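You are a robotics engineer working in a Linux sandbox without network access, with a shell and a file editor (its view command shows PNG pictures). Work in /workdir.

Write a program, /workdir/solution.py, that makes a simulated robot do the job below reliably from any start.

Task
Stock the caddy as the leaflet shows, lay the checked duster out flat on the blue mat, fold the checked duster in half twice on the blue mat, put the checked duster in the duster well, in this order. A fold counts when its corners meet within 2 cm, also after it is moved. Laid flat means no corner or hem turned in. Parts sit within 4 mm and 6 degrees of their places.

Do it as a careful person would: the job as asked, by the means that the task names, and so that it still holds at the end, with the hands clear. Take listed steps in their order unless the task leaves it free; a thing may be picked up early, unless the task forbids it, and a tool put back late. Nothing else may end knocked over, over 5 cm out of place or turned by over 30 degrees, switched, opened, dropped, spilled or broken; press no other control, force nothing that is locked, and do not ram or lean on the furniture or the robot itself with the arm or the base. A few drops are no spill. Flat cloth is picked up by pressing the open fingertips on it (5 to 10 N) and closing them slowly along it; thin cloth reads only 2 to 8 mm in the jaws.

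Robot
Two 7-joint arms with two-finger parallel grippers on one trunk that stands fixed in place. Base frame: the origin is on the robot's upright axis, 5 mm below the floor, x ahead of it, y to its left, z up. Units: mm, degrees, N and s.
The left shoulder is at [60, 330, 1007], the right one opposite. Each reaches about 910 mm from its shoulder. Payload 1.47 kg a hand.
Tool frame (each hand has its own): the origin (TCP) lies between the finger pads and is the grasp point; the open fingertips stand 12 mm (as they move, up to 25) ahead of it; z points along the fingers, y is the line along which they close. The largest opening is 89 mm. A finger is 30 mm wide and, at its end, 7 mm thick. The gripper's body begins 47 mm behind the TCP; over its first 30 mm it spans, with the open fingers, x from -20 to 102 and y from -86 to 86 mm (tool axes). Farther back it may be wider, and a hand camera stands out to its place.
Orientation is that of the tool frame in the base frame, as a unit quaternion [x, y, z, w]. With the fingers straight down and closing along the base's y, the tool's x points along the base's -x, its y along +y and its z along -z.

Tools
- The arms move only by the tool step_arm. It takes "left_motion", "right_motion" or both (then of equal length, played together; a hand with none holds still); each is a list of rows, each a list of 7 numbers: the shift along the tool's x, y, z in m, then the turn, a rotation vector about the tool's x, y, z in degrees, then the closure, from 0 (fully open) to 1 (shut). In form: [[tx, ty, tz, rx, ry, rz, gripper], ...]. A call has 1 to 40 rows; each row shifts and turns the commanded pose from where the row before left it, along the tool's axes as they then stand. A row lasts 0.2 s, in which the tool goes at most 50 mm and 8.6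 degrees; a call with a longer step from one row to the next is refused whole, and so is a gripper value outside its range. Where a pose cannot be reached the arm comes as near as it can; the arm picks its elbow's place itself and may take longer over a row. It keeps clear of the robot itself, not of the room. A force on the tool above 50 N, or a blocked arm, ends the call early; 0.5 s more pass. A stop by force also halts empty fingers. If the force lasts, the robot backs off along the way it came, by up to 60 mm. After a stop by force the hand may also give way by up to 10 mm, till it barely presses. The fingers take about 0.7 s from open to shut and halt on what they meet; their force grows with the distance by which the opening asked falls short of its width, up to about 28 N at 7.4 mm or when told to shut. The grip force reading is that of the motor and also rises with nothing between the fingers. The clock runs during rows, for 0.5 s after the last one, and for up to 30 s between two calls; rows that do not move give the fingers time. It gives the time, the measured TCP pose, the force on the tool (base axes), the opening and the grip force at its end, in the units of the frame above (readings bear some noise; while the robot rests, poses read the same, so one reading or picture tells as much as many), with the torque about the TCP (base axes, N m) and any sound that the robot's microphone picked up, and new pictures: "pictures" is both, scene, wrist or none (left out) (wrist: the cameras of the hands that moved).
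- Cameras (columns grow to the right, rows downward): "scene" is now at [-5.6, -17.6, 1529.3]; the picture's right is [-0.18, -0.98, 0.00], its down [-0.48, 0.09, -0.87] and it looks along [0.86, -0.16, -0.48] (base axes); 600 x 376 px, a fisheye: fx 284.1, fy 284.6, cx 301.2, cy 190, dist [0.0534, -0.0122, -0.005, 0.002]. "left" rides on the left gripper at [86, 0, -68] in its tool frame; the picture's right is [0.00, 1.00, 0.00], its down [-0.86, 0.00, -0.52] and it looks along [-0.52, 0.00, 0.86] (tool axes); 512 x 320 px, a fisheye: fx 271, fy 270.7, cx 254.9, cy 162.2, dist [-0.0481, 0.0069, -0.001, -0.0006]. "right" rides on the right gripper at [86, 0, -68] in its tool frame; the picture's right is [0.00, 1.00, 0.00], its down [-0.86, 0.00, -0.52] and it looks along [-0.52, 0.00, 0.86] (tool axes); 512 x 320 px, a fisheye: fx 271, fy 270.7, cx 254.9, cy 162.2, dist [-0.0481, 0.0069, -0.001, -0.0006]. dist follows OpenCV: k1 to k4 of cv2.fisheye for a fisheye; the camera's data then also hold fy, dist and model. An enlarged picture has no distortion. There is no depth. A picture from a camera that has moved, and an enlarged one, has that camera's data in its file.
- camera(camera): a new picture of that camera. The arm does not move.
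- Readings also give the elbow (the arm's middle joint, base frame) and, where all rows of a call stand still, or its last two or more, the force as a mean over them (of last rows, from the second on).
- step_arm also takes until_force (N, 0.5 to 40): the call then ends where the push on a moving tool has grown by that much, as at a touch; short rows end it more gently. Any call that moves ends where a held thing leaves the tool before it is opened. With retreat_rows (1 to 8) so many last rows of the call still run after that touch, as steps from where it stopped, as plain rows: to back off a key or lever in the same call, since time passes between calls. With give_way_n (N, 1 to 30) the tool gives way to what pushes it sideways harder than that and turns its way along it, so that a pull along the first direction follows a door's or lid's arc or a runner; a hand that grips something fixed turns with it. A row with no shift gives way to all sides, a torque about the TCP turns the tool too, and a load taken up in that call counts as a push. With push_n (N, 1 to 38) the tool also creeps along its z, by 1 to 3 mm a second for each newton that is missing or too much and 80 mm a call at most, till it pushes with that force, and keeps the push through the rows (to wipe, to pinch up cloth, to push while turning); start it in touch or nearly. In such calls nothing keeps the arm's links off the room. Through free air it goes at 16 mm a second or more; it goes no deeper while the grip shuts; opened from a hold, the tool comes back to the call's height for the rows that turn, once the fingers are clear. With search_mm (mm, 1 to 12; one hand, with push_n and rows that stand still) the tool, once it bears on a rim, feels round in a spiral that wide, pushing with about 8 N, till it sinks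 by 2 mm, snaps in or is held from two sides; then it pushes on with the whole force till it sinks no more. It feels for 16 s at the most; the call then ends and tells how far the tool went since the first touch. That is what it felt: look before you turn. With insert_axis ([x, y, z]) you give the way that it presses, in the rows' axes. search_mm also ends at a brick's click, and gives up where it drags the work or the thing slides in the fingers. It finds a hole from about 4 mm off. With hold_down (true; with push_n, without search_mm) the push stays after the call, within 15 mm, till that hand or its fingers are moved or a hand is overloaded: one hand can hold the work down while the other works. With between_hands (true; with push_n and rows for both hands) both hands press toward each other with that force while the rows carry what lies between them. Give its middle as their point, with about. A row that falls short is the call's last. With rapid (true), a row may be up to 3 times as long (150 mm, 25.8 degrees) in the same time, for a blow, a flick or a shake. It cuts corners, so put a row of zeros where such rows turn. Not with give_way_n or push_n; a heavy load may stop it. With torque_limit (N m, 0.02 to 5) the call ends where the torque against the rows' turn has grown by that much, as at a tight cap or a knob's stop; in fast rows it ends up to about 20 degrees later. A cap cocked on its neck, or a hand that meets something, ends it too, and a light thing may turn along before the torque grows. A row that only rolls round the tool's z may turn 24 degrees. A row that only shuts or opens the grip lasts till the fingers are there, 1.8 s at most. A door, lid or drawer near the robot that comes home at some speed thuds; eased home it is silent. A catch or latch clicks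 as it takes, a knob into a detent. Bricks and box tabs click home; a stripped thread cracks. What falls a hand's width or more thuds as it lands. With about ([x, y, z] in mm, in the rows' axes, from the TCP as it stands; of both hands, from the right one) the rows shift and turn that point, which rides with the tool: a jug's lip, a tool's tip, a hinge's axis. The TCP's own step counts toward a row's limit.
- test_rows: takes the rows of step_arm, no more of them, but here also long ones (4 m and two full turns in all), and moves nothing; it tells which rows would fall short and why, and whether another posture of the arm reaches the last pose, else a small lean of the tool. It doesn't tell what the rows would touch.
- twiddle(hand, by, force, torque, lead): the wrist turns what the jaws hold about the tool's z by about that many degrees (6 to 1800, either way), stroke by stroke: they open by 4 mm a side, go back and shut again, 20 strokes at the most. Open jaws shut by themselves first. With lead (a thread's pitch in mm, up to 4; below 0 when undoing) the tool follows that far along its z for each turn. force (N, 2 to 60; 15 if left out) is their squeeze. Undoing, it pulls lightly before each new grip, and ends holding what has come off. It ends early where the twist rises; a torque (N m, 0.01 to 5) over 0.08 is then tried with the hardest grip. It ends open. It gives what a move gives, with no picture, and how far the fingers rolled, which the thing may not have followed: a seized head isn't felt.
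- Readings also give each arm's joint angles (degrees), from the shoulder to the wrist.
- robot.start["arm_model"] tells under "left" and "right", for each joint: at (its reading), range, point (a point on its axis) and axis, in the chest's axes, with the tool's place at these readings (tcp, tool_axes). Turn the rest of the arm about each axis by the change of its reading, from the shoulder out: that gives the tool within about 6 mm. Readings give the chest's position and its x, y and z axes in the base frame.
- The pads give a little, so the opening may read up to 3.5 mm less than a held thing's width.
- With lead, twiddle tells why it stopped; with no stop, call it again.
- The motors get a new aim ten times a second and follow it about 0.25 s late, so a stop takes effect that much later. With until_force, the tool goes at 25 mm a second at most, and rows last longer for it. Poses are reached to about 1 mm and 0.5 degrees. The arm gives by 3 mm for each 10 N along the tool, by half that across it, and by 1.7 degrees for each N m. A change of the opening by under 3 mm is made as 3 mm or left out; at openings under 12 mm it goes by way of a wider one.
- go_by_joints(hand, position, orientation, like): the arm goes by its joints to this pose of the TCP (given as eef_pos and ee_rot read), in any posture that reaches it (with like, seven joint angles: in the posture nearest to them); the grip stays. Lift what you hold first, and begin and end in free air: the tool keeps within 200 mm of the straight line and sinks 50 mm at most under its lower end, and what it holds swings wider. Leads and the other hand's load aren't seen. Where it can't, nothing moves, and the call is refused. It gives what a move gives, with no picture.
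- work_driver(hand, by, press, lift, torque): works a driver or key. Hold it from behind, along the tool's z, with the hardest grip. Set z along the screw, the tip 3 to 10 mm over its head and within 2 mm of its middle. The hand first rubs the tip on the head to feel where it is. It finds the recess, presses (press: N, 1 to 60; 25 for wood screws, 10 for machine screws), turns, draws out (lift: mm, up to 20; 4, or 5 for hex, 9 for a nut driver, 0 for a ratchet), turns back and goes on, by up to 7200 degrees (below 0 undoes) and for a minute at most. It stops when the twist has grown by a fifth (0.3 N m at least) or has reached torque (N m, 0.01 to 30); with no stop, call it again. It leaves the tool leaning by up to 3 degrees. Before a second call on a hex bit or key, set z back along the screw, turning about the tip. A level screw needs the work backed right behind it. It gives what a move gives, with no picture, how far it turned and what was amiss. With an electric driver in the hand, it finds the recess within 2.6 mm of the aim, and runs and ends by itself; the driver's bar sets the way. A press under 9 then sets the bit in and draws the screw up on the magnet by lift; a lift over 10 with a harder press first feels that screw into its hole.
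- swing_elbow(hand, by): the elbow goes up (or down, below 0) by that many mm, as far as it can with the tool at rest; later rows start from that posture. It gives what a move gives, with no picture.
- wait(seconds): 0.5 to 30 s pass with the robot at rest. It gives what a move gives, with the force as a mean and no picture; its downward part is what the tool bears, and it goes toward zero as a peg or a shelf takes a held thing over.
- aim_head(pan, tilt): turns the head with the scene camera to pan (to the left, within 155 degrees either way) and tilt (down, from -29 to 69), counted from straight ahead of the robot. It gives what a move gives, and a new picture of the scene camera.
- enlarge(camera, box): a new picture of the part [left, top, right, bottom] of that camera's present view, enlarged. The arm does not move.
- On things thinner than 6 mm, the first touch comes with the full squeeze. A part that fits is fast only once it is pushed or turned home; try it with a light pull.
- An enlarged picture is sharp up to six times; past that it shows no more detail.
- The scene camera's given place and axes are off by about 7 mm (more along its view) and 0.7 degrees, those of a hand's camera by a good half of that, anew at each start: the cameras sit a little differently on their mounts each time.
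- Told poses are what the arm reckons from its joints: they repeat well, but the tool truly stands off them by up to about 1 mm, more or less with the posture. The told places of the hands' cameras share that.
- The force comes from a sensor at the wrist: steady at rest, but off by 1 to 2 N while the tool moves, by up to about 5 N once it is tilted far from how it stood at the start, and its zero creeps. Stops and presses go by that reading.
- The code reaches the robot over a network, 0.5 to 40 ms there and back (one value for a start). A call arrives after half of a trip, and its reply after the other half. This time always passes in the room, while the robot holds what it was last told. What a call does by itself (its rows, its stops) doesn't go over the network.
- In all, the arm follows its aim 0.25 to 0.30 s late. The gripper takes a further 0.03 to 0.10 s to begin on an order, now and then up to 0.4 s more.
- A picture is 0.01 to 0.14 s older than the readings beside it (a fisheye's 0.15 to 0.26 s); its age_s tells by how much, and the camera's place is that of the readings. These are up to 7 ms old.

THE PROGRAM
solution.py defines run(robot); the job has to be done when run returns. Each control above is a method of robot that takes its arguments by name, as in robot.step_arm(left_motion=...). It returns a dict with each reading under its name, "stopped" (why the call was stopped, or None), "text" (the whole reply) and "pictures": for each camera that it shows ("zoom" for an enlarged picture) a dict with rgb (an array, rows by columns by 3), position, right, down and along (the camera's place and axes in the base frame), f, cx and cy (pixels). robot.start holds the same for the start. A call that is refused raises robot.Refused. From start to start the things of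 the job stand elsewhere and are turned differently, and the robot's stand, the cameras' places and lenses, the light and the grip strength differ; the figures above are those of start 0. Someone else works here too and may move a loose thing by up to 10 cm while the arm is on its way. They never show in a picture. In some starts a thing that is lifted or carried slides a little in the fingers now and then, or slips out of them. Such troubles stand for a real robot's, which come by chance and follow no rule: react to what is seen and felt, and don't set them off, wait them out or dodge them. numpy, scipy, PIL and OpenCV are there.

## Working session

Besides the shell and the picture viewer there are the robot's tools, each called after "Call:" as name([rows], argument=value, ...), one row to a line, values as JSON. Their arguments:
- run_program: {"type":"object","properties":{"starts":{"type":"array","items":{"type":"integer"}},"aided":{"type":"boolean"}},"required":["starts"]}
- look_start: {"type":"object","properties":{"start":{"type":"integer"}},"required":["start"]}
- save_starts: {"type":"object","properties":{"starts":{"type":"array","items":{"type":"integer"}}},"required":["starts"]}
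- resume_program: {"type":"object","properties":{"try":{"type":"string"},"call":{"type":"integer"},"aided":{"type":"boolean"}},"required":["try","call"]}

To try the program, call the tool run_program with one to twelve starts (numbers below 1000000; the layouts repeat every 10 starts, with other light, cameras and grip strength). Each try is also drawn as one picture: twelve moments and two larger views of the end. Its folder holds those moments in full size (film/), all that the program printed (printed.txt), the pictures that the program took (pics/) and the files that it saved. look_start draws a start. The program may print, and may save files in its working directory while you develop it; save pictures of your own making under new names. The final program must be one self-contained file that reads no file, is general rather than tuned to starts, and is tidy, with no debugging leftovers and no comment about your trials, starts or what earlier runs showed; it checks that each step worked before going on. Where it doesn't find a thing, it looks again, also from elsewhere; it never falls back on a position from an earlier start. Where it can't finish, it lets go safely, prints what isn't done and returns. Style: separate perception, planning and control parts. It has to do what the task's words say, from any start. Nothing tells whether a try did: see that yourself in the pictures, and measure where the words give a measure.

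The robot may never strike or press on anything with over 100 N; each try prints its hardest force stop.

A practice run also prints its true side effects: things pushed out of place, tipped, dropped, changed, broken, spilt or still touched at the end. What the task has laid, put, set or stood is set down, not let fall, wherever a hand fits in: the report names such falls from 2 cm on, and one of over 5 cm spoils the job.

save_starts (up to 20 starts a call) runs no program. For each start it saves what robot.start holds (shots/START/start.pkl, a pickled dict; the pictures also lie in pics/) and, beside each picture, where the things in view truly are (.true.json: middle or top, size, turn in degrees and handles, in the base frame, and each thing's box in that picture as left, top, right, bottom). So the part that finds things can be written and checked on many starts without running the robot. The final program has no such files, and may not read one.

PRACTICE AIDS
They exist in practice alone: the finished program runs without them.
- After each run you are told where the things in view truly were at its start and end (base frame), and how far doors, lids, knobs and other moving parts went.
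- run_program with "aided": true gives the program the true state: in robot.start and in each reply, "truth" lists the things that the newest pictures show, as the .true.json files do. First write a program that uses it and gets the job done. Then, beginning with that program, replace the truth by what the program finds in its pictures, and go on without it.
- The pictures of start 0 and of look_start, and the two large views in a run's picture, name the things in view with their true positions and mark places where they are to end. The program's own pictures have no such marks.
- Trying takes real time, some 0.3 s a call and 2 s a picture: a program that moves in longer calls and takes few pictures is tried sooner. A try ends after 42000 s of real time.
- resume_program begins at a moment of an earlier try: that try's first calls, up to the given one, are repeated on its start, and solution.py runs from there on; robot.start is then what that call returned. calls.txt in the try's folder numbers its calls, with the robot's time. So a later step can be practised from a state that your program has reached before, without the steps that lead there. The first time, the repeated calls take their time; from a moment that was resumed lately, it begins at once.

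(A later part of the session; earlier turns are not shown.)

```bash
cd /workdir && cat src/p75_clothplan.py src/p5_cloth.py
```

```text
# ======================================================================================
# Planning: holding the duster
# ======================================================================================

PINCH_HOVER, PINCH_OVERHANG, RELEASE_OPENING, SMOOTHING_SPAN, PATTING_RUN = 70, 9, 16, 50, 28
DOUBLED_CLOTH, LAYER = 1.25, 1.1


@dataclass
class Pinch(Option):
    """A way to pinch the cloth: the fingers close along way and meet at point, while the hand moves by shift."""
    point: np.ndarray
    way: np.ndarray
    opening: float
    shift: np.ndarray
    tip: Tip = None

    @property
    def yaw(self):
        return tool_coordinates(self.hand, self.pose)[3]

    @property
    def tilt(self):
        return float(np.degrees(np.arcsin(self.pose.R[2, 0])))

    def yaw_for(self, way, point):
        """The yaw that turns the pinch this way at point, as far as the wrist rolls with ease."""
        ahead = azimuth(self.hand, point)
        return ahead + np.clip(wrap(self.yaw + heading(way) - heading(self.way) - ahead), -120, 120)

    def aimed_at(self, tip, deeper):
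        """The same pinch for a tip that lies a little elsewhere, gathering so much more."""
        move = tip.p - self.tip.p + deeper * self.way
        return Pinch(self.hand, self.pose.shifted(move), self.cost, self.point + move, self.way, self.opening + deeper,
                     self.shift + deeper / 2 * self.way, tip)

    def leaned(self, lean):
        """The same pinch with the fingers pointing a little toward lean, which raises the finger on that side."""
        return replace(self, pose=Pose(self.point, leaning(lean)) * self.pose.shifted(-self.point))

    def strain(self, way, point):
        """How hard it is on the wrist to turn the pinch this way at point."""
        roll = abs(wrap(self.yaw + heading(way) - heading(self.way) - azimuth(self.hand, point)))
        return 0.1 * roll + 0.6 * max(roll - 120, 0)


def pinch_options(hand, point, way, opening, relief, shift=np.zeros(3), least_tilt=-16):
    """The poses in which both fingertips stand on the mat for this pinch."""
    options = []
    for yaw, tilt in itertools.product(heading(way) + vec(-90, 90), range(least_tilt, 53, 4)):
        R = tool_pose(point, yaw, tilt * toward(yaw)).R
        pose = Pose(point - R @ [-13 * np.clip(R[2, 0] / 0.17, -1, 1), 0, fingertip_lead(0)], R)
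        opened = pose.shifted(-shift + (fingertip_lead(opening) - fingertip_lead(0)) * -R[:, 2])
        if reachable(hand, pose) and reachable(hand, opened) and relief.under_hand(opened, opening) > -4:
            options.append(Pinch(hand, pose, abs(tilt) + 0.1 * abs(wrist_roll(hand, pose)), point, way, opening, shift))
    return options


def tip_options(hand, tip, depth, relief, goal=None):
    """The ways to gather so much cloth at a tip against the inner finger. goal tells where the tip will go."""
    options, opening = [], depth + PINCH_OVERHANG
    for skew in range(-45, 46, 15):
        way = turn_z(skew) @ tip.inward
        for pinch in pinch_options(hand, tip.p + 7 * tip.inward + (depth - 7) * way, way, opening, relief, opening / 2 * way):
            pinch.tip = tip
            pinch.cost += skew ** 2 / 40 + (pinch.strain(goal.inward, goal.p) if goal else 0)
            options.append(pinch)
    return options


def smoothing_options(hand, start, outward, relief):
    """The ways to set the shut fingers down at start and to open them, so that one holds and one strokes outward."""
    options = []
    for skew in range(-30, 31, 15):
        shift = SMOOTHING_SPAN / 2 * turn_z(skew) @ outward
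        options += [Pinch(hand, p.pose, p.cost + skew ** 2 / 30, p.point, p.way, 0, shift + 1.5 * UP).leaned(3.5 * p.way)
                    for p in pinch_options(hand, start + shift, unit(shift), SMOOTHING_SPAN, relief)]
    return options


def patting_options(hand, tip, relief):
    """The ways to press the shut fingertips on a tip, after they have pushed it outward."""
    return [Pinch(hand, p.pose, p.cost + skew ** 2 / 30, p.point, p.way, 0, -PATTING_RUN * tip.inward)
            for skew in range(-45, 46, 15)
            for p in pinch_options(hand, tip.p, turn_z(skew) @ tip.inward, 0, relief)]


def holding_options(pinch, relief, before, point, yaw, slant=(0, 0), weights=(1, 1)):
    """The tool poses that hold the pinched cloth at point, with no part of the fingertips below it.

    slant holds the leans, along and across the pads, that suit the cloth best, and weights how much each matters.
    before is the hand's last pose.
    """
    held, options = pinch.pose.local(pinch.point), []
    fingers = np.vstack([box.corners() for box in hand_boxes(RELEASE_OPENING) if box.kind == "finger"])
    for change in itertools.product(range(-54, 67, 6), range(-60, 61, 6)):
        tilt, roll = np.add(slant, change)
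        R = turn_z(yaw) @ leaning([0, roll]) @ leaning([tilt, 0]) @ FINGERS_DOWN
        pose = Pose(at_height(point - R @ held, point[2] - (fingers @ R[2]).min()), R)
        if reachable(pinch.hand, pose) and relief.under_hand(pose, RELEASE_OPENING) > 0:
            swing = np.degrees(norm(R[:, 2] - before.R[:, 2]))
            options.append(Option(pinch.hand, pose, norm(np.multiply(change, weights)) ** 2 + 0.5 * swing ** 2))
    return options


def plan_route(pinches, stations, relief):
    """Tool paths that take the pinched cloth through stations: for each hand a list of (point, yaw[, slant])."""
    paths = {hand: [pinch.pose] for hand, pinch in pinches.items()}
    for step in zip(*(stations[hand] for hand in pinches)):
        chosen = choose([holding_options(pinch, relief, paths[hand][-1], *station)
                         for (hand, pinch), station in zip(pinches.items(), step)])
        for hand, option in chosen.items():
            paths[hand].append(option.pose)
    return {hand: path[1:] for hand, path in paths.items()}


def displacement(start, goal, spin):
    """The motion that takes start to goal and turns things about it by spin."""
    return Pose(goal, turn_z(spin)) * Pose(-start)


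def shoving_options(hand, point, way, opening, motions, relief):
    """The ways to stand the open fingers on the cloth from which the hand can follow all the motions."""
    options = []
    for press in pinch_options(hand, point, way, opening, relief):
        poses = [motion * press.pose for motion in motions]
        rolls = np.unwrap([wrist_roll(hand, pose) for pose in (press.pose, *poses)], period=360)
        if np.abs(rolls).max() < 140 and all(reachable(hand, pose) for pose in poses):
            options.append(press)
    return options


def plan_fetching(points, relief):
    """Pinch and path for the left hand to take the cloth at one of these points and to trail it onto the mat."""
    for point in points:
        point = point - relief.clearance(point[None]) * UP
        options = [pinch for way in range(0, 180, 45) for pinch in pinch_options("left", point, toward(way), 40, relief)]
        if options:
            pinches = choose([options])
            line = [point + 360 * UP, *(relief.mat([-60, y, z]) for y, z in ((130, 370), (100, 200), (10, 20)))]
            return pinches, plan_route(pinches, {"left": [(p, pinches["left"].yaw) for p in line]}, relief)
    raise Trouble("the duster was not found")


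def probing_pose(hand, corner, depths):
    """The tool pose in which the shut fingertips reach just so far into a corner, along each of its two sides."""
    sides = [turn_z(angle) @ corner.inward for angle in (-45, 45)]
    rolls = [wrap(heading(side) - azimuth(hand, corner.p), 180) for side in sides]
    widths = (15, 7) if abs(rolls[0]) < abs(rolls[1]) else (7, 15)
    place = corner.p + np.subtract(depths, widths) @ sides + fingertip_lead(0) * UP
    return tool_pose(place, azimuth(hand, corner.p) + min(rolls, key=abs))


def peek_pose(hand, point):
    """A tool pose that puts the hand's camera straight above point."""
    yaw = azimuth(hand, point)
    for tilt in range(20, 60, 4):
        R = tool_pose(point, yaw, tilt * toward(yaw)).R
        pose = Pose(point + 210 * UP - R @ CAMERA_PLACE, R)
        if spare_reach(hand, pose) >= 0:
            break
    return pose


def fold_misfit(corners):
    """How far apart corners that lie like this would end up after a perfect first fold."""
    line = unit(corners[2] + corners[3] - corners[0] - corners[1])
    return max(abs((corners[1] - corners[0]) @ line), abs((corners[2] - corners[3]) @ line))


# A hem that juts out over the table's front edge is taken by its faces, from the sides. Places are in the mat's frame.
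OVERHANG, SCOOP_X, SCOOP_DEPTH, SCOOP_OPENING = 19, TABLE_EDGE - 18, 27, 44
OUTWARD = {"left": 1, "right": -1}
# Stations of the lower fingertips: how far ahead, outward and up, and by how much the hem has been turned over.
SCOOPING = ((-6, 50, 40, 0), (-6, 50, -29, 0), (0, 22, -29, 0), (0, 0, -27, 0))
PULLING = ((-5, -1, 25, 10), (-75, -1, 70, 35))
TURNING_OVER = ((-200, 0, 115, 65), (-135, 0, 148, 95), (-70, 0, 100, 130), (-20, 0, 50, 160))
SETTING_DOWN = ((-4, 0, 28, 172), (0, 0, 16, 180))
WITHDRAWING = ((0, 45, 34, 180), (-20, 60, 110, 160), (-40, 80, 220, 100))
# Where the held corners pass in the caddy's frame, and the heading in which the cloth trails there.
STOWING_TRAIL = (((-190, -225, 45), -70), ((-122, -120, 52), -100), ((-62, -50, 48), -120), ((5, 12, 28), -130), ((48, 52, 5), -135))


def side_pose(hand, relief, tip, roll, opening):
    """A tool pose that points inward with the lower fingertip at tip. As it rolls, the camera passes underneath.

    It stands steeper where something is in the way, and points farther ahead where the arm is too short.
    """
    side, mat = OUTWARD[hand], relief.mat
    for lean, ahead in itertools.product(range(56, 40, -2), range(0, 25, 2)):
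        way = mat.yaw - side * (90 - 9 * np.cos(np.radians(roll)) - ahead)
        R = tool_pose(mat.p, way + side * (90 + roll), lean * toward(way)).R
        pose = Pose(mat(tip) - R @ [0, -np.sign(R[2, 1]) * opening / 2, fingertip_lead(opening)], R)
        if spare_reach(hand, pose) > 5 and (tip[0] < TABLE_EDGE or relief.under_hand(pose, opening) > 0):
            return pose
    raise Trouble(f"the {hand} hand cannot get to the hem")


def side_paths(relief, places, stations, opening=0):
    """For each hand its poses at these stations, counted from its place."""
    return {hand: [side_pose(hand, relief, place + vec(x, OUTWARD[hand] * y, z), roll, opening) for x, y, z, roll in stations]
            for hand, place in places.items()}


def matching_places(grips, free):
    """Where the fingertips go to put the held corners on the free ones, with the hem just slack between them."""
    middle, along = (free["left"] + free["right"]) / 2 - [4, 0, 0], unit(free["left"] - free["right"])
    half = norm(grips["left"] - grips["right"]) / 2 - 2
    return {hand: middle + OUTWARD[hand] * half * along for hand in HANDS}


def plan_stowing(pose, caddy, relief):
    """The left hand's path from pose: it leads the held corners to the well, and across it."""
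    hold = Pinch("left", pose, 0, pose(fingertip_lead(0) * UP), pose.R[:, 1], 0, np.zeros(3))
    stations = [(caddy(point), caddy.yaw + way + 45, (0, -25), (1.5, 1)) for point, way in STOWING_TRAIL]
    return plan_route({"left": hold}, {"left": stations}, relief)


# ======================================================================================
# Perception: the duster
# ======================================================================================

@dataclass
class Tip:
    """A pointed place of the duster's outline, and the direction into the cloth.

    bluntness is how much is missing of a square point; trueness is how well the checks there suit a corner.
    """
    p: np.ndarray
    inward: np.ndarray
    bluntness: float = 0.0
    trueness: float = 1.0


class Silhouette:
    """The duster as a view shows it on a level plane, drawn with one pixel per mm.

    It is looked for within half (x, y) of the frame's origin, where nothing else has so much warmth of colour.
    Of several patches the largest counts, or else the one that is nearest to near.
    """

    def __init__(self, view, frame, half, least_warmth=0.25, near=None):
        self.view, self.frame, self.half = view, frame, np.asarray(half, float)
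        self.rgb = view.plan(view.rgb, frame.shifted(2 * UP), self.half, 1.0)
        red, green, blue = cv2.split(cv2.GaussianBlur(self.rgb, (0, 0), 0.9))
        warmth = (red - blue - 3) / (red + blue + 1)
        warm = (warmth > least_warmth) & (red > 0.8 * green)
        warm = cv2.morphologyEx(warm.astype(np.uint8), cv2.MORPH_OPEN, np.ones((3, 3), np.uint8))
        warm = cv2.morphologyEx(warm, cv2.MORPH_CLOSE, cv2.getStructuringElement(cv2.MORPH_ELLIPSE, (9, 9)))
        contours = cv2.findContours(warm, cv2.RETR_EXTERNAL, cv2.CHAIN_APPROX_NONE)[0]
        merit = cv2.contourArea if near is None else lambda c: cv2.pointPolygonTest(c, self.pixels_at(near).tolist(), True)
        contour = max((c for c in contours if cv2.contourArea(c) > 80), key=merit, default=np.zeros((1, 1, 2), np.int32))
        self.share = cv2.contourArea(contour) / DUSTER_SIZE ** 2
        self.mask = cv2.drawContours(np.zeros_like(warm), [contour], -1, 1, -1)
        self.warmth = float(np.median(warmth[self.mask > 0]))
        self.outline = self.points_at(even_loop(contour[:, 0].astype(float)))
        self.middle = self.outline.mean(0)
        self.weave = weave_directions(green / (red + 1), self.mask)
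        self.checks = red_lines(green / (red + 1), self.mask)

    def points_at(self, pixels):
        return self.frame(np.insert(pixels[..., ::-1] - self.half, 2, 0, axis=-1))

    def pixels_at(self, points):
        return (self.frame.local(points)[..., :2] + self.half)[..., ::-1]

    def tip_at(self, index):
        ahead, behind = (self.outline[(index + s * np.arange(20, 45)) % len(self.outline)].mean(0) for s in (1, -1))
        point = self.outline[index]
        return Tip(point, unit(np.cross(UP, unit(ahead - point) - unit(behind - point))),
                   trueness=self.corner_likeness(point, heading(ahead - point), heading(behind - point)))

    def corner_likeness(self, point, first, second):
        """How well the red lines match those of a corner whose hems leave point with about these headings."""
        grid = np.array(list(itertools.product(np.arange(5, 76, 2.5), repeat=2)))
        weights = np.exp(-norm(grid / 78) ** 2)
        weights /= weights.sum()

        def standardised(values):
            values = values - (values @ weights)[..., None]
            return values / np.sqrt(values ** 2 @ weights + 1e-4)[..., None]

        ideal = standardised(np.exp(-(wrap(grid - CHECK_MARGIN, CHECK_PITCH) / 5.6) ** 2).max(1))
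        grids = grid + np.array(list(itertools.product(range(-8, 9, 4), repeat=2)))[:, None]
        hems = [[toward(first + a), toward(second + b)] for a, b in itertools.product((-10, 0, 10), repeat=2)]
        seen = sample(self.checks, self.pixels_at(point + grids @ np.array(hems)[:, None]))
        return float((standardised(seen) * ideal @ weights).max())

    def tips(self, arm=22):
        """The places where the outline turns outward by more than 30 degrees."""
        ahead, behind = (unit(np.roll(self.outline, -k, 0) - self.outline) for k in (arm, -arm))
        bend = np.degrees(np.arctan2(np.cross(-behind, ahead)[:, 2], np.sum(-behind * ahead, -1)))
        peaks = np.flatnonzero((bend > 30) & (bend == ndimage.maximum_filter1d(bend, 2 * arm, mode="wrap")))
        return [self.tip_at(index) for index in peaks]

    def extreme(self, way):
        return self.tip_at((self.outline @ way).argmax())

    def squared_tip(self, corner):
        """The point of the smallest square corner that encloses the outline's tip at this corner."""
        sides = np.array([turn_z(angle) @ -corner.inward for angle in (-45, 45)])
        offsets = self.outline - self.outline[(self.outline @ corner.inward).argmin()]
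        return self.outline[0] - offsets[0] + (offsets[norm(offsets) < 22] @ sides.T).max(0) @ sides

    def inner_points(self):
        """Points well within the outline, the innermost first."""
        depths = cv2.distanceTransform(self.mask, cv2.DIST_L2, 3)[::12, ::12]
        return self.points_at(12.0 * np.argwhere(depths > 12)[np.argsort(-depths[depths > 12]), ::-1])

    def refind(self, tip, reach):
        """The tip as this view shows it: the outline's outermost point near there, or None."""
        offset = self.outline - tip.p
        outward = -offset @ tip.inward - 0.3 * np.abs(offset @ np.cross(UP, tip.inward))
        best = np.where(norm(offset) < reach + 5, outward, -np.inf).argmax()
        if norm(offset[best]) >= reach:
            return None
        depths = np.arange(25, 50, 2.0)
        across = self.outline[best] + depths[:, None, None] * tip.inward + np.outer(range(-90, 91), np.cross(UP, tip.inward))
        widths = sample(self.mask.astype(np.float32), self.pixels_at(across)).sum(1)
        return Tip(self.outline[best], tip.inward, float(np.median(widths / 2 - depths)))

    def corners(self):
        """The corners of the four-sided figure that fits the outline: near right, far right, far left, near left."""
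        points = self.frame.local(self.outline)[:, :2].astype(np.float32)
        quad = cv2.boxPoints(cv2.minAreaRect(points))
        quad = quad[::-1] if cv2.contourArea(quad, oriented=True) < 0 else quad
        for _ in range(3):
            lines = [fit_side(points, a, b) for a, b in zip(quad, np.roll(quad, -1, 0))]
            crossings = np.cross(np.roll(lines, 1, 0), lines)
            if np.abs(crossings[:, 2]).min() > 0.5:
                quad = crossings[:, :2] / crossings[:, 2:]
        quad = self.frame(np.insert(np.roll(quad, -quad.sum(1).argmin(), 0), 2, 0, axis=1))
        return [Tip(q, unit(unit(a - q) + unit(b - q))) for q, a, b in zip(quad, np.roll(quad, 1, 0), np.roll(quad, -1, 0))]

    def sides(self):
        """The lengths of the right, far, left and near side."""
        quad = np.array([corner.p for corner in self.corners])
        return norm(np.roll(quad, -1, 0) - quad)

    def gaps(self, points):
        """How far points lie from the outline."""
        return norm(np.asarray(points)[:, None] - self.outline[::2]).min(1)

    def raggedness(self):
        """The greatest distance from the sides of the four-sided figure to the outline."""
        quad = np.array([corner.p for corner in self.corners])
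        return float(self.gaps(np.linspace(quad, np.roll(quad, -1, 0), 30)[3:-3].reshape(-1, 3)).max())

    def lies_open(self):
        """A hem that is turned in shortens two sides, or leaves a bay in the outline."""
        return self.share > 0.95 and self.sides().min() > DUSTER_SIZE - 12 and self.raggedness() < 12

    def hem_likeness(self, a, b):
        """How well the stretch between two tips passes for a whole hem: from corner to corner along the checks."""
        length, line = norm(b.p - a.p), np.linspace(a.p, b.p, 60)
        inward = unit(np.cross(UP, b.p - a.p))
        inward *= np.sign(inward @ (self.middle - a.p))
        weave = sample(self.weave, self.pixels_at(line[:, None] + np.arange(8, 50, 2)[:, None] * inward)).reshape(-1, 2)
        aligned = weave.sum(0) @ toward(4 * (heading(b.p - a.p) - self.frame.yaw))[:2] / (norm(weave).sum() + 1e-9)
        depths = (self.outline - a.p) @ inward
        jutting = np.ptp(self.outline[depths < 60] @ unit(b.p - a.p)) - length - depths.min()
        return (2 * (a.trueness + b.trueness) + 1.2 * aligned - jutting / 70
                + min(length, DUSTER_SIZE) / 150 - max(length - DUSTER_SIZE - 15, 0) / 16)


def even_loop(pixels):
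    """A closed contour, smoothed and spaced by one pixel; it runs anticlockwise as seen from above."""
    smooth = ndimage.gaussian_filter1d(pixels, 1.5, axis=0, mode="wrap")
    if cv2.contourArea(smooth.astype(np.float32), oriented=True) > 0:
        smooth = smooth[::-1]
    closed = np.vstack([smooth, smooth[:1]])
    along = np.r_[0, np.cumsum(norm(np.diff(closed, axis=0)))]
    return np.stack([np.interp(np.arange(max(along[-1], 1)), along, values) for values in closed.T], -1)


def fit_side(points, a, b):
    """The line (in homogeneous form) through the points along the middle of the stretch from a to b."""
    way = unit(b - a)
    along, across = (points - a) @ way / max(norm(b - a), 1), (points - a) @ [-way[1], way[0]]
    near = points[(np.abs(along - 0.5) < 0.36) & (np.abs(across) < 45)]
    dx, dy, x, y = cv2.fitLine(near, cv2.DIST_HUBER, 0, 0.01, 0.01).ravel() if len(near) > 10 else (*way, *a)
    return vec(-dy, dx, x * dy - y * dx)


def weave_directions(greenness, mask):
    """For each pixel a vector at four times the heading of the red lines there, as long as they are strong."""
    slope = ndimage.gaussian_filter(greenness, 1.5, order=(1, 0)) + 1j * ndimage.gaussian_filter(greenness, 1.5, order=(0, 1))
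    fourfold = slope ** 4 / (np.abs(slope) ** 2 + 1e-12) * cv2.erode(mask, np.ones((11, 11), np.uint8))
    return np.dstack([fourfold.real, fourfold.imag]).astype(np.float32)


def red_lines(greenness, mask):
    """For each pixel of the cloth how red it is, from 0 on the yellow ground to 1 on the lines."""
    inside = cv2.erode(mask, np.ones((5, 5), np.uint8)) > 0
    red, yellow = np.percentile(greenness[inside] if inside.any() else greenness, [4, 60])
    redness = np.clip((yellow - greenness) / (yellow - red + 1e-6), 0, 1) * inside
    return cv2.GaussianBlur(redness.astype(np.float32), (0, 0), 2.5)


def leaflet_foot(view, mat):
    """How far back (x in its frame) the mat is free of the leaflet."""
    white = view.plan(view.likeness("white"), mat, MAT_SIZE / 2 - [0, 6], 1.0) > 0.5
    covered = ndimage.binary_opening(white, np.ones((5, 15))).any(1)
    return min([x for x in np.flatnonzero(covered) - MAT_SIZE[0] / 2 if x > 120], default=MAT_SIZE[0] / 2)
```

```bash
cd /workdir && sed -n '/^class Folder/,$p' src_090/p94_duster.py; diff src/p75_clothplan.py src_090/p75_clothplan.py | grep '^>' | cut -c3-
```

```text
class Folder(Spreader):
    """Folds the duster: takes its near hem over the table's edge, turns it over and lays that hem on the other one."""

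    def shove(self, points, motions, opening):
        """Presses open fingers on the cloth at these points, from left to right, and slides it through the motions."""
        crews = [[hand] for hand in HANDS] if len(points) == 2 else [HANDS]
        presses = choose([[press for hand in crew for press in shoving_options(hand, point, self.left, opening, motions, self.relief)]
                          for crew, point in zip(crews, points)])
        self.hover(presses)
        self.set_down(presses)
        self.arms.wipe({hand: [motion * self.arms.pose(hand) for motion in motions] for hand in presses}, 3)
        log("slid", [(h, p.tilt, self.arms.force(h)) for h, p in presses.items()])  # DEV
        self.arms.lift(presses, 30, 60)
        self.arms.lift(presses, 170, 200)
        return self.look()

    def turn_left(self, sheet, goal):
        """Slides the cloth to goal with a quarter turn, where its corners stay on the mat meanwhile."""
        first, second, third, fourth = (corner.p for corner in sheet.corners)
        middle, spin = (first + second + third + fourth) / 4, 180 - heading(third - second + fourth - first) + self.mat.yaw
        room = MAT_SIZE / 2 + 5 - norm(third - first) / 2
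        pivot = self.mat([*np.clip(self.mat.local(goal)[:2], -room, room), 0])
        stations = ((pivot, spin / 20), (pivot, spin / 2), (pivot, spin * 0.9), (goal, spin))
        return self.shove([middle], [displacement(middle, *station) for station in stations], 80)

    def push_over_edge(self, sheet):
        """Slides the cloth until its near hem juts out over the table's edge; gives that hem's ends."""
        right, far_right, far_left, left = (corner.p for corner in sheet.corners)
        middle, along = (right + left) / 2, unit(left - right)
        goal = self.mat([TABLE_EDGE - OVERHANG, self.mat.local(middle)[1], 0])
        motion, inward = displacement(middle, goal, heading(self.left) - heading(along)), np.cross(along, UP)
        if norm(left - right) > 200:
            slid = self.shove([left + 60 * inward - 50 * along, right + 60 * inward + 50 * along], [motion], 60)
        else:
            slid = self.shove([middle + 75 * inward], [motion], 80)
        log("slid off", [slid.corners[k].p - motion(p) for k, p in ((1, far_right), (2, far_left))])  # DEV
        if max(norm(slid.corners[1].p - motion(far_right)), norm(slid.corners[2].p - motion(far_left))) > 20:
            raise Trouble("the duster did not slide as it should")
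        return {"left": self.mat.local(motion(left)), "right": self.mat.local(motion(right))}

    def scoop(self, grips, layers):
        """Raises the lower fingers under the jutting hem at these places and shuts the upper ones on it."""
        arms, hands = self.arms, list(grips)
        for hand, grip in grips.items():
            arms.closure[hand] = closure_for(SCOOP_OPENING)
            if not arms.swing(hand, level_pose(hand, self.mat, grip + [60, 40 * OUTWARD[hand], 220], 60), LEVEL_JOINTS):
                raise Trouble("the hands cannot get to the table's edge")
        joints(self, "bent")  # DEV
        arms.move(level_paths(self.mat, grips, [(-24, 60)], SCOOP_OPENING), speed=150, settle=0)
        for _ in range(3):
            places = {hand: grips[hand] for hand in hands}
            arms.closure.update(dict.fromkeys(hands, closure_for(SCOOP_OPENING)))
            arms.move(level_paths(self.mat, places, [(-24, 15), (-24, -24), (0, -24)], SCOOP_OPENING), speed=60)
            joints(self, "low"); wrists(self, "under")  # DEV
            arms.move(level_paths(self.mat, places, [(-1, -8), (0, 3)], SCOOP_OPENING), speed=30, settle=1)
            wrists(self, "scooped")  # DEV
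            arms.move_and_grip(level_paths(self.mat, places, [(0, 3)]), 0, 12)
            wrists(self, "shut")  # DEV
            hands = [hand for hand in grips if not -0.4 < arms.opening(hand) - LAYER * layers < 2.5]
            if not hands:
                return
            arms.grip(dict.fromkeys(hands, 25))
        raise Trouble("the fingers did not catch the hem")

    def trailed_corner(self, hand, y):
        """Where the hand's camera finds the corner that lies below it, in the mat's frame."""
        DEV["tag"] = "aim"  # DEV
        view = self.site.cameras.look(hand, self.mat([TRAILED_HEM + 15, y, 0]), 80)
        sheet = Silhouette(view, self.mat * Pose([TRAILED_HEM + 25, y - OUTWARD[hand] * 15, 0]), (70, 55))
        corner = self.mat.local(sheet.corners[0 if hand == "right" else 3].p)
        log("trailed", view.number, corner, sheet.share)  # DEV
        if norm(corner - [TRAILED_HEM, y, 0]) > 45:
            raise Trouble("the lower half did not come to lie flat")
        return corner

    def fold(self, sheet, layers, insets):
        """Folds the cloth in half with the crease on the far side; the hands hold it so far from its sides."""
        arms, mat = self.arms, self.mat
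        held = self.push_over_edge(sheet)
        grips = {hand: vec(SCOOP_X, held[hand][1] - OUTWARD[hand] * inset, 0) for hand, inset in zip(HANDS, insets)}
        self.scoop(grips, layers)
        lanes = {hand: grip * [0, 1, 0] for hand, grip in grips.items()}
        arms.move(level_paths(mat, lanes, TURNOVER[:4]), speed=110, loaded=True)
        joints(self, "hang")  # DEV
        arms.move(level_paths(mat, lanes, TURNOVER[4:]), speed=90, loaded=True)
        joints(self, "far")  # DEV
        arms.move(level_paths(mat, lanes, [(TRAILED_HEM + 70, 65, 62)]), speed=70, loaded=True, settle=3)
        places = matching_places(grips, held, {hand: self.trailed_corner(hand, held[hand][1]) for hand in HANDS})
        log("places", grips, held, places, cloth_truth(mat))  # DEV
        arms.move(level_paths(mat, places, [(19, 26), (1, 14)]), speed=70, loaded=True)
        wrists(self, "down")  # DEV
        if min(map(arms.opening, HANDS)) < 1:
            raise Trouble("the duster slipped out of the fingers")
        arms.grip(dict.fromkeys(HANDS, 14))
        arms.move(level_paths(mat, places, [(-35, 26)]), speed=70, settle=0)
        arms.move(level_paths(mat, places, [(-20, 200, 62)]))
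        joints(self, "up")  # DEV
        return self.look()

    def fold_twice(self, sheet):
        """Leaves a square with the duster's four corners at the near right."""
        strip = self.fold(sheet, 1, (34, 34))
        record(self, "F1", strip)  # DEV
        if not (0.46 < strip.share < 0.6 and strip.raggedness() < 18):
            raise Trouble("the first fold went wrong")
        strip = self.turn_left(strip, self.mat([-35, np.clip(-60 - self.mat.p[1], 0, 160), 0]))
        record(self, "TURNED", strip)  # DEV
        square = self.fold(strip, 2, (16, 28))
        record(self, "F2", square)  # DEV
        if not (0.22 < square.share < 0.32 and square.raggedness() < 18):
            raise Trouble("the second fold went wrong")
        return square


class Duster(Folder):
    """Stows the folded duster."""

    def view_from_above(self, hand, point):
        self.arms.closure[hand] = 0.0
        self.approach({hand: peek_pose(hand, point)})
        DEV["tag"] = "top"  # DEV
        return self.site.cameras.look(hand, point, 150)

    def height_at(self, hand, corner, depths):
        """How high the fingertips come to stand on the layers so far within a corner."""
        pose = probing_pose(hand, corner, depths)
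        self.arms.move({hand: [self.arms.pose(hand).shifted(18 * UP), pose.shifted(24 * UP), pose.shifted(12 * UP)]}, speed=90, settle=1)
        return self.arms.press(hand, 5) - pose.p[2]

    def corners_meet(self, hand, corner):
        self.arms.closure[hand] = 1.0
        self.approach({hand: probing_pose(hand, corner, (0, 0)).shifted(60 * UP)})
        DEV["probes"] = [(d, self.height_at(hand, corner, d), self.arms.force(hand)[2]) for d in ((45, 45), (28, 28), (22, 22), (16, 16), (10, 10), (10, 22), (22, 10), (16, 28), (28, 16), (10, 34), (34, 10), (22, 34), (34, 22), (4, 28), (28, 4), (-12, -12))]  # DEV
        self.arms.lift([hand], 150, 200)
        self.arms.closure[hand] = 0.0

    def stow(self, square):
        """Takes the four corners together over the table's edge, and trails the cloth behind them into the well."""
        arms, mat = self.arms, self.mat
        tip, middle = square.corners[0].p, (square.corners[0].p + square.corners[2].p) / 2
        way = -20
        way = DEV["v1"] = DEV["rng"].choice([0, -22]); log("way", way)  # DEV
        grip, spin = vec(SCOOP_X, 125, 0), wrap(mat.yaw + way - heading(middle - tip))
        pivot = grip + (TRAILING_RADIUS + 8) * toward(way)
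        self.shove([middle], [displacement(tip, mat([x, grip[1], 0]), spin) for x in (-185, TABLE_EDGE - CORNER_OVERHANG)], 70)
        self.scoop({"left": grip}, 4)
        turning, rising = plan_uprighting(grip, pivot, mat)
        arms.move(turning, speed=70)
        arms.raise_elbow("left")
        joints(self, "elbow")  # DEV
        arms.move(rising, speed=70)
        joints(self, "flip"); log_truth(self, "flip")  # DEV
        if arms.flipped("left"):
            arms.lift(["left"], 50, 70)
            arms.swing("left", arms.pose("left"), UPRIGHT_JOINTS)
        self.lay_down(plan_stowing(pivot, arms.pose("left"), self.site.caddy, self.relief), 80)
        square = Silhouette(self.view_from_above("left", self.site.caddy.p), self.site.caddy, (WELL_SIZE / 2,) * 2)
        record(self, "WELL", square)  # DEV
# A hem that juts out over the table's front edge is taken by its faces. Places are in the mat's frame.
OVERHANG, TOE_IN, SCOOP_OPENING, SCOOP_LEAN = 19, 10, 44, 56
SCOOP_X = TABLE_EDGE - 4
LEVEL_JOINTS, UPRIGHT_JOINTS = [40, -10, 0, 130, 0, -50, 90], [35, 25, 0, 105, 0, 45, 80]
# Stations (x, z, lean) that let the cloth hang before the table, then trail its lower half onto the mat.
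TURNOVER = ((SCOOP_X, 40, SCOOP_LEAN), (-190, 120, 62), (-120, 300, 68), (-235, 300, 64), (-235, 225, 62),
            (-130, 150, 68), (15, 130, 70))
TRAILED_HEM, CORNER_OVERHANG, TRAILING_RADIUS = -155, 28, 116
STOWING_TRAIL = (((-122, -120, 52), -95), ((-62, -50, 48), -118), ((5, 12, 28), -130), ((48, 52, 5), -135))
def level_pose(hand, mat, tip, lean=SCOOP_LEAN, toe_in=TOE_IN, opening=0):
    """A tool pose with the fingers one above the other, pointing away from the robot, and the lower one at tip.
    It leans less where the wrist would come too near the shoulder.
    way = mat.yaw - OUTWARD[hand] * toe_in
    for eased in lean - np.arange(0, 25, 2):
        R = tool_pose(mat.p, way + 90 * OUTWARD[hand], eased * toward(way)).R
        if norm(wrist_place(hand, pose) - SHOULDERS[hand]) > 155:
            break
    return pose
def level_paths(mat, places, stations, opening=0):
    """For each hand the level poses at these stations (x, z[, lean]), counted from its place."""
    return {hand: [level_pose(hand, mat, place + vec(x, 0, z), *lean, opening=opening) for x, z, *lean in stations]
def matching_places(grips, held, free):
    """Where the fingertips go from grips to put the held corners on the free ones, as nearly as the hem's length lets them."""
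    left, right = (grips[hand] + free[hand] - held[hand] for hand in HANDS)
    excess = norm(left - right) - norm(grips["left"] - grips["right"])
    yielding = (excess - np.clip(excess, -2, 5)) / 2 * unit(left - right)
    return {"left": left - yielding, "right": right + yielding}


def plan_uprighting(grip, pivot, mat):
    """Two paths that raise the left hand from its level grip: first into the plane of its arm, then up in that plane."""
    toe_in = mat.yaw - azimuth("left", mat(pivot))
    tip = pivot - TRAILING_RADIUS * toward(-toe_in) + 48 * UP
    return ({"left": [level_pose("left", mat, grip + [2, 0, 25]), level_pose("left", mat, tip, 50, toe_in)]},
            {"left": [level_pose("left", mat, tip, 12, toe_in)]})


def plan_stowing(pivot, pose, caddy, relief):
    """The left hand's path from pose: it leads the held corner round the cloth, and then across the well."""
    pivot = relief.mat(pivot + 45 * UP)
    stations = [(pivot - radius * toward(caddy.yaw + way), way) for radius, way in ((130, -62), (165, -82))]
    stations += [(caddy(point), way) for point, way in STOWING_TRAIL]
    return plan_route({"left": hold}, {"left": [(p, caddy.yaw + way + 90, (0, -25), (1.5, 1)) for p, way in stations]}, relief)
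```

```bash
cd /workdir && cat src/p8_control.py src/dev.py src/p90_site.py
```

```text
# ======================================================================================
# Control: arms and cameras
# ======================================================================================

ROW_TIME, ROWS_PER_CALL, ROW_TURN = 0.2, 40, 8.0


def closure_for(opening):
    return float(np.clip(1 - opening / MAX_OPENING, 0, 1))


def as_path(poses):
    return poses if isinstance(poses, list) else [poses]


class Arms:
    """Moves the hands through tool poses given in the base frame."""

    def __init__(self, robot):
        self.robot, self.state = robot, dict(robot.start)
        self.closure = {hand: 1.0 if self.state[f"{hand}_grip_force"] > 5 else closure_for(self.opening(hand))
                        for hand in HANDS}
        self.aims = {}

    def pose(self, hand):
        return Pose(self.state[f"{hand}_eef_pos"], Rotation.from_quat(self.state[f"{hand}_ee_rot"]).as_matrix())

    def opening(self, hand):
        return float(self.state[f"{hand}_opening"])

    def force(self, hand):
        return vec(*self.state[f"{hand}_ft_force"])

    def holds(self, hand):
        return self.closure[hand] == 1 and self.opening(hand) > 0.6

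    def shape(self, hand):
        return [box.placed(self.pose(hand)) for box in hand_boxes(self.opening(hand))]

    def coordinates(self, hand):
        """Where the next rows begin: under a load that bends the arm, this is its last aim and not its reading."""
        roll = self.state[f"{hand}_joint angles"][6] * (1 if hand == "left" else -1)
        return tool_coordinates(hand, self.aims.pop(hand, self.pose(hand)), roll)

    def play(self, rows, **options):
        """Runs rows for one hand or both; gives the reason if they were stopped."""
        for first in range(0, max(map(len, rows.values())), ROWS_PER_CALL):
            motions = {f"{hand}_motion": np.array(r[first:first + ROWS_PER_CALL], float).tolist()
                       for hand, r in rows.items()}
            self.state.update(self.robot.step_arm(**motions, **options))
            if self.state["stopped"]:
                if "as much as was asked" not in self.state["stopped"]: log("   STOPPED:", self.state["stopped"][:150], [self.force(h) for h in rows])  # DEV
                return self.state["stopped"]
        return None

    def rows_along(self, paths, speed):
        """Rows that lead the hands through their waypoints in step with each other."""
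        knots = {hand: np.array([self.coordinates(hand), *(tool_coordinates(hand, pose) for pose in path)])
                 for hand, path in paths.items()}
        for knot in knots.values():
            knot[:, 3] = np.unwrap(knot[:, 3], 305, period=360)
        legs = np.array([np.diff(k, axis=0) for k in knots.values()])
        lengths = np.maximum(norm(legs[..., :3]) / (speed * ROW_TIME),
                             (np.abs(legs[..., 3]) + norm(legs[..., 4:])) / ROW_TURN).max(0)
        times = np.r_[0, np.cumsum(lengths + 1e-6)]
        ticks = np.linspace(0, times[-1], int(np.ceil(times[-1])) + 1)
        rows = {}
        for hand, knot in knots.items():
            poses = [tool_pose(c[:3], c[3], c[4:]) for c in np.array([np.interp(ticks, times, k) for k in knot.T]).T]
            steps = [a.inverse() * b for a, b in zip(poses, poses[1:])]
            rows[hand] = [[*s.p / 1000, *Rotation.from_matrix(s.R).as_rotvec(degrees=True), self.closure[hand]]
                          for s in steps]
        return rows

    def still(self, hand, count):
        return [[0] * 6 + [self.closure[hand]]] * count

    def move(self, paths, speed=230, settle=2, loaded=False):
        """Moves through free air; each hand is given a pose or a list of them, and leans where it must."""
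        paths = {hand: [within_reach(hand, pose) for pose in as_path(path)] for hand, path in paths.items()}
        rows = self.rows_along(paths, speed)
        stopped = self.play({hand: r + self.still(hand, settle) for hand, r in rows.items()})
        if stopped:
            raise Trouble(f"a move was {stopped}")
        for hand, path in paths.items():
            miss, twist = norm(self.pose(hand).p - path[-1].p), angle_between(self.pose(hand).R, path[-1].R)
            if miss > 3 + 9 * loaded or twist > 1.5 + loaded: log("   off", hand, tool_coordinates(hand, path[-1]), miss, twist, spare_reach(hand, path[-1]), self.state[f"{hand}_joint angles"], [l for l in self.state["text"].split("\n") if not l.startswith(("left_", "right_", "time", "chest", "head")) and "allow a turn" not in l][:2])  # DEV
            if miss > 25 or twist > 8:
                raise Trouble(f"the {hand} hand fell short of its aim")
            if loaded:
                self.aims[hand] = path[-1]

    def travel(self, paths, settle=2):
        """Moves hands that are not tied to each other, in an order that keeps the arms apart."""
        paths = {hand: as_path(path) for hand, path in paths.items()}
        for group in moving_order({hand: self.pose(hand) for hand in HANDS}, paths):
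            self.move({hand: paths[hand] for hand in group}, settle=settle)

    def park(self, poses):
        """Moves to these poses, high over the table, and there restores a posture that has drifted."""
        for attempt in range(2):
            try:
                self.travel(poses)
            except Trouble:
                if attempt:
                    raise
            for hand, pose in poses.items():
                joints = self.state[f"{hand}_joint angles"]
                if joints[1] < 0 or abs(joints[2]) > 30 or joints[5] < 0:
                    self.swing(hand, pose, PARKED_JOINTS)
            if all(norm(self.pose(hand).p - pose.p) < 25 for hand, pose in poses.items()):
                return

    def swing(self, hand, pose, like):
        """Goes to a pose by way of the joints, into the posture that is nearest to like; tells whether it got there."""
        before = self.state[f"{hand}_joint angles"]  # DEV
        self.aims.pop(hand, None)
        with contextlib.suppress(self.robot.Refused):
            self.state.update(self.robot.go_by_joints(hand=hand, position=pose.p.tolist(), like=like,
                                                      orientation=Rotation.from_matrix(pose.R).as_quat().tolist()))
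        log("   restore", hand, np.round(before), np.round(self.state[f"{hand}_joint angles"]), self.state["stopped"])  # DEV
        return norm(self.pose(hand).p - pose.p) < 25

    def touch(self, hand, path, force, speed=25):
        """Moves slowly toward a pose, or through a list of them, until the hand meets this force; tells whether it did."""
        return bool(self.play(self.rows_along({hand: as_path(path)}, speed), until_force=force))

    def grip(self, openings, rows=1):
        """Sets the openings of the hands, spread over so many rows."""
        ramps = {hand: np.linspace(self.closure[hand], closure_for(width), rows + 1)[1:]
                 for hand, width in openings.items()}
        self.closure.update({hand: ramp[-1] for hand, ramp in ramps.items()})
        return self.play({hand: [[0] * 6 + [c] for c in ramp] for hand, ramp in ramps.items()})

    def move_and_grip(self, paths, opening, speed):
        """Follows short paths while the fingers go evenly to this opening."""
        rows = {hand: np.array(r) for hand, r in self.rows_along(paths, speed).items()}
        for hand, r in rows.items():
            r[:, 6] = np.linspace(self.closure[hand], closure_for(opening), len(r) + 1)[1:]
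            self.closure[hand] = closure_for(opening)
        return self.play({hand: [*r, *self.still(hand, 3)] for hand, r in rows.items()})

    def lift(self, hands, height, speed):
        """Raises the hands from where they are, whatever they hold."""
        if hands:
            paths = {hand: [within_reach(hand, self.pose(hand).shifted(height * UP))] for hand in hands}
            self.play(self.rows_along(paths, speed))

    def play_pressing(self, rows, force):
        """Runs rows while the hands keep pressing down with this force."""
        return self.play(rows, push_n=force, insert_axis=unit(-sum(self.pose(hand).R[2] for hand in rows)).tolist())

    def press(self, hand, force):
        """Lets a hand sink the last few mm until it presses with this force; gives its height there."""
        self.play_pressing({hand: self.still(hand, 9)}, force)
        return self.pose(hand).p[2]

    def wipe(self, paths, force):
        """Follows level paths with the fingertips pressed down."""
        rows = {hand: self.still(hand, 3) + r + self.still(hand, 2) for hand, r in self.rows_along(paths, 45).items()}
        if self.play_pressing(rows, force):
            raise Trouble("a sliding hand was stopped")

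    def press_and_grip(self, shifts, force, opening):
        """Presses the fingertips down and brings them slowly to this opening, while each hand moves by its shift."""
        count, rows = 1 + int(max(abs(self.opening(hand) - opening) for hand in shifts) / 3.5), {}
        for hand, shift in shifts.items():
            step = self.pose(hand).R.T @ shift / count / 1000
            ramp = np.linspace(self.closure[hand], closure_for(opening), count + 1)[1:]
            rows[hand] = self.still(hand, 4) + [[*step, 0, 0, 0, closure] for closure in ramp]
            self.closure[hand] = ramp[-1]
            rows[hand] += self.still(hand, 2)
        return self.play_pressing(rows, force)


class Cameras:
    """Takes enlarged pictures and keeps what is known of each camera's mounting error and colour cast."""

    def __init__(self, robot, arms):
        self.robot, self.arms = robot, arms
        self.mounts = {name: np.zeros(6) for name in ("scene", *HANDS)}
        self.whites, self.lenses, self.places = {}, {}, {}
        for hand in HANDS:
            picture = robot.start["pictures"].get(hand) or robot.camera(camera=hand)["pictures"][hand]
            self.lenses[hand], self.places[hand] = picture, arms.pose(hand).inverse() * told_pose(picture)

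    def aim_head(self, pan, tilt):
        self.lenses["scene"] = self.robot.aim_head(pan=pan, tilt=tilt)["pictures"]["scene"]
        self.places["scene"] = told_pose(self.lenses["scene"])

    def look(self, name, target, radius):
        """An enlarged view of what lies within radius of target."""
        lens = self.lenses[name]
        local = (self.arms.pose(name) * self.places[name] if name in HANDS else self.places[name]).local(target)
        size = vec(*lens["rgb"].shape[1::-1])
        half = np.clip(lens["f"] * np.arctan2(radius, norm(local)), size[0] / 12, size[1] / 2)
        middle = np.clip(fisheye_pixel(lens, local), half, size - half)
        box = [int(round(v)) for v in (*(middle - half), *(middle + half))]
        picture = self.robot.enlarge(camera=name, box=box)["pictures"]["zoom"]
        view = View(picture, self.mounts[name], screens=[box for hand in HANDS for box in self.arms.shape(hand)])
        view.balance(self.whites.setdefault(name, white_point(view)))
        keep_view(name, picture, view, self)  # DEV
        return view


# ---------------- DEV ONLY ----------------
import pickle, builtins, time, traceback, os
np.set_printoptions(precision=1, suppress=True, linewidth=200)
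DEV = dict(truth={}, time=0.0, calls=0, n=0, log=None, all=[])
def _f(a):
    if isinstance(a, (float, np.floating)): return f"{a:.2f}"
    if isinstance(a, Pose): return f"<{a.p} yaw {a.yaw:.1f} z {a.R[:,2].round(2).tolist()}>"
    if isinstance(a, (list, tuple)): return "[" + " ".join(_f(x) for x in a) + "]"
    if isinstance(a, dict): return "{" + " ".join(f"{k}:{_f(x)}" for k, x in a.items()) + "}"
    return str(a)
def log(*a):
    if DEV["log"] is None: return builtins.print(*map(_f, a)) if DEV.get("echo") else None
    builtins.print(f"c{DEV['calls']} t{DEV['time']:.0f}", *map(_f, a), file=DEV["log"], flush=True)
class Spy:
    def __init__(self, robot):
        self.robot, self.start, self.Refused = robot, robot.start, robot.Refused
        DEV["log"] = open("log.txt", "w"); self.note(robot.start)
    def note(self, r):
        DEV["time"] = r.get("time", DEV["time"])
        if "left_elbow" in r:
            with open("states.pkl", "ab") as f: pickle.dump(dict(call=DEV["calls"], **{k: v for k, v in r.items() if k.startswith(("left_", "right_"))}), f)
        if r.get("pictures") and r.get("truth"):
            DEV["all"] = r["truth"]
            for t in r["truth"]: DEV["truth"][t["name"]] = t
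    def __getattr__(self, name):
        def call(**kw):
            r = getattr(self.robot, name)(**kw); DEV["calls"] += 1; self.note(r); return r
        return call
def keep_view(name, picture, view, cams):
    DEV["n"] += 1; view.number = DEV["n"]
    site = DEV.get("site")
    fr = {k: (f.p, f.R) for k, f in (("caddy", site.caddy), ("mat", site.mat)) if f is not None} if site else {}
    pic = dict(picture); pic["rgb"] = cv2.imencode(".png", picture["rgb"])[1]
    pickle.dump(dict(name=name, picture=pic, mount=cams.mounts[name], mounts=cams.mounts, white=cams.whites[name], truth=DEV["all"], call=DEV["calls"], tag=DEV.get("tag"),
                     hands={h: (cams.arms.pose(h).p, cams.arms.pose(h).R, cams.arms.opening(h)) for h in HANDS}, **fr), open(f"v{DEV['n']:03d}.pkl", "wb"))
def true_frame(name):
    t = DEV["truth"].get(name)
    return t and Pose(t["top"], turn_z(t["yaw"] + 90))
def off_truth(frame, name):
    t = true_frame(name)
    return None if t is None else np.r_[frame.p - t.p, wrap(frame.yaw - t.yaw)]
def true_corners():
    t = DEV["truth"].get("checked duster")
    return None if t is None else np.array(t["own_corners"])
def guarded(main):
    def run(robot):
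        try: main(Spy(robot))
        except Exception as e:
            log(traceback.format_exc()); builtins.print("EXC", repr(e)[:200])
    return run
def cloth_truth(mat):
    t = DEV["truth"].get("checked duster")
    return "" if t is None else str(mat.local(true_corners()).round().astype(int).tolist()).replace(" ", "") + f" open {t['lies_open']} top {int(t['top_z'] - mat.p[2])}"
def log_cloth(D, sheet):
    log("LOOK", sheet.view.number, f"share {sheet.share:.2f}", sheet.sides().round().astype(int), f"rag {sheet.raggedness():.0f}", "|", cloth_truth(D.mat))
def log_truth(D, tag):
    if not DEV["truth"]: return
    DEV["tag"] = tag; v = D.site.cameras.look("scene", D.mat.p if norm(D.arms.pose("left").p - D.site.caddy.p) > 150 else D.site.caddy.p, 300)
    log("  ", tag, v.number, cloth_truth(D.mat))
def spread_of(tag):
    K = true_corners(); d = norm(K[:, None] - K); M = DEV["site"].mat; L = M.local(K)
    if tag == "F1":
        o = np.argsort(L[:, 1]); log("RESULT F1", (L[o[0]] - L[o[1]]).round(), (L[o[2]] - L[o[3]]).round(), round(d[o[0], o[1]]), round(d[o[2], o[3]]))
    else: log("RESULT", tag, round(d.max()), str((L - at_height(L.mean(0), L[:, 2].min())).round().astype(int).tolist()).replace(" ", ""))
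def part_error(part, pose, full=False):
    T = [t for t in DEV["all"] if t["name"].split()[-1] == part.name.split()[-1]]
    if pose is None or not T: return "-"
    t = min(T, key=lambda t: norm(pose.p - t["centre"])); tilt = np.degrees(np.arccos(np.clip(pose.R[2, 2], -1, 1)))
    if full: return f"{pose.p - t['centre']} yaw {wrap(pose.yaw - t['yaw'] + 90, 180):.1f} tilt {tilt:.0f}/{t['tilt']}"
    return f"{norm(pose.p - t['centre']):.1f}" + (f"(t{tilt:.0f}/{t['tilt']})" if abs(tilt - t["tilt"]) > 3 else "")
def record(D, tag, what):
    if not DEV["truth"]: return
    rec = dict(tag=tag, call=DEV["calls"], F=DEV.get("F"), V={k: DEV.get(k) for k in ("how", "v1", "v2")})
    if tag in ("pinched", "first"):
        log_truth(D, tag); rec.update(points={h: D.mat.local(p.point) for h, p in what.items()}, tilt={h: p.tilt for h, p in what.items()}, op={h: D.arms.opening(h) for h in what})
    elif tag in ("FLAT", "PEEK"): rec.update(seen=D.mat.local([c.p for c in what]), blunt=[c.bluntness for c in what], quad=D.mat.local([c.p for c in DEV["quad"].corners]), qn=DEV["quad"].view.number)
    elif what is None: rec.update(at=D.mat.local(DEV["at"]))
    else: rec.update(seen=D.mat.local([c.p for c in what.corners]), share=what.share, rag=what.raggedness(), probes=DEV.get("probes"))
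    K = D.mat.local(true_corners()); t = DEV["truth"]["checked duster"]; rec.update(K=K, n=DEV["n"], open=t["lies_open"], top=t["top_z"] - D.mat.p[2])
    d = norm(K[:, None] - K)
    if tag in ("F1", "TURNED", "F2", "READY", "WELL", "PROBED", "WPROBED"): log("RESULT", tag, np.sort(d, 1)[:, 1].max().round() if tag in ("F1", "TURNED") else d.max().round(), cloth_truth(D.mat) if tag == "WELL" else "")
    with open("rec.pkl", "ab") as f: pickle.dump(rec, f)
def joints(D, tag): log("J", tag, [np.round(D.arms.state[f"{h}_joint angles"]).astype(int).tolist() for h in HANDS])
def wrists(D, tag, r=60):
    DEV["tag"] = tag; v = [D.site.cameras.look(h, D.arms.pose(h)([0, 0, 25]), r).number for h in HANDS] if tag in DEV.get("shots", ()) else None
    log("  ", tag, v, cloth_truth(D.mat) if v else "", [D.mat.local(D.arms.pose(h)([0, 0, 25])) for h in HANDS], [D.arms.opening(h) for h in HANDS], [D.arms.force(h) for h in HANDS])


# ======================================================================================
# The job: finding the workplace
# ======================================================================================

WORK_AHEAD = vec(700, 150, 755)


class Site:
    """The robot with its workplace: where the caddy and the mat are, and how the cameras sit."""

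    def __init__(self, robot):
        self.arms = Arms(robot)
        self.cameras = Cameras(robot, self.arms)
        self.caddy = self.mat = None
        self.parts = {}

    def obstacles(self, without=None):
        """The boxes of the caddy, its board and the parts as last seen."""
        return ([box.placed(self.caddy) for box in CADDY + BOARD]
                + [part.box(pose) for part, pose in self.parts.items() if part is not without])

    def relief(self, more=(), without=None, margin=4):
        return Relief(self.mat, [*self.obstacles(without), *more], margin)

    def follow_caddy(self, view):
        """Takes note if the caddy has been shifted."""
        hidden_by = [part.box(pose) for part, pose in self.parts.items()]
        frame, support = fit_model(view, self.caddy, CADDY_RIMS, (5, 3, 2), (10, 10, 0.01, 2), hidden_by)
        log("caddy", frame.p - self.caddy.p, frame.yaw - self.caddy.yaw, support)  # DEV
        if support < 0.5:
            guess = match_model(view, CADDY_MODEL, self.caddy, (290, 400), (0,), range(-30, 31, 2))
            frame, support = fit_model(view, guess, CADDY_RIMS, (8, 5, 3, 2), (30, 30, 0.01, 5), hidden_by)
        if support > 0.5 and norm(frame(CADDY[0].corners()) - self.caddy(CADDY[0].corners())).max() > 1.5:
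            self.caddy = frame

    def survey(self):
        self.arms.park(PARKED)
        for pan, tilt in ((8, 48), (25, 44), (-12, 44)):
            self.cameras.aim_head(pan, tilt)
            view = self.cameras.look("scene", turn_z(pan - 8) @ WORK_AHEAD, 650)
            around, yaws = Pose(WORK_AHEAD), range(-20, 21, 2)
            self.caddy = match_model(view, CADDY_MODEL, around, (400, 800), (0,), yaws)
            self.mat = match_model(view, MAT_MODEL, around.shifted(TABLE_LEVEL * UP), (400, 900), (0,), yaws)
            if self.calibrate_hands() and self.calibrate_head():
                return
        raise Trouble("the caddy and the mat were not found")

    def calibrate_hands(self):
        """The left camera looks at the caddy and the right one at the mat, each from four sides."""
        frames = {"left": self.caddy * Pose([0, 130, 0]), "right": self.mat * Pose([0, 0, 65])}
        views = {hand: [] for hand in HANDS}
        for at, yaw, lean in (((-70, -30, 200), -80, (10, -12)), ((-180, 0, 210), 0, (58, 0)),
                              ((-70, 30, 200), 80, (10, 12)), ((-60, 0, 200), 0, (25, 0))):
            self.arms.move({hand: within_reach(hand, frames[hand] * tool_pose(at, yaw, lean)) for hand in HANDS},
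                           settle=3)
            for hand in HANDS:
                views[hand].append(self.cameras.look(hand, frames[hand].p, 300))
        supports = self.fit_hands(views)
        log("hands", supports, self.cameras.mounts, off_truth(self.caddy, "duster well"), off_truth(self.mat, "blue mat"))  # DEV
        self.arms.park(PARKED)
        return min(supports) > 0.55

    def fit_hands(self, views):
        mounts = self.cameras.mounts
        mounts["left"], self.caddy, first = calibrate(views["left"], CADDY_MODEL, self.caddy, 24)
        level = Pose([*self.mat.p[:2], self.caddy.p[2] + TABLE_LEVEL], self.mat.R)
        mounts["right"], self.mat, second = calibrate(views["right"], MAT_MODEL, level, 0)
        return first, second

    def calibrate_head(self):
        """Finds the head camera's mounting error from the caddy and the mat, whose places are known by now."""
        views = [self.cameras.look("scene", self.caddy([0, 70, 0]), 270), self.cameras.look("scene", self.mat.p, 320)]
        self.cameras.mounts["scene"], support = fit_mount(views, (CADDY_MODEL, MAT_MODEL), (self.caddy, self.mat))
        log("head", support, self.cameras.mounts["scene"])  # DEV
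        return support > 0.55
```

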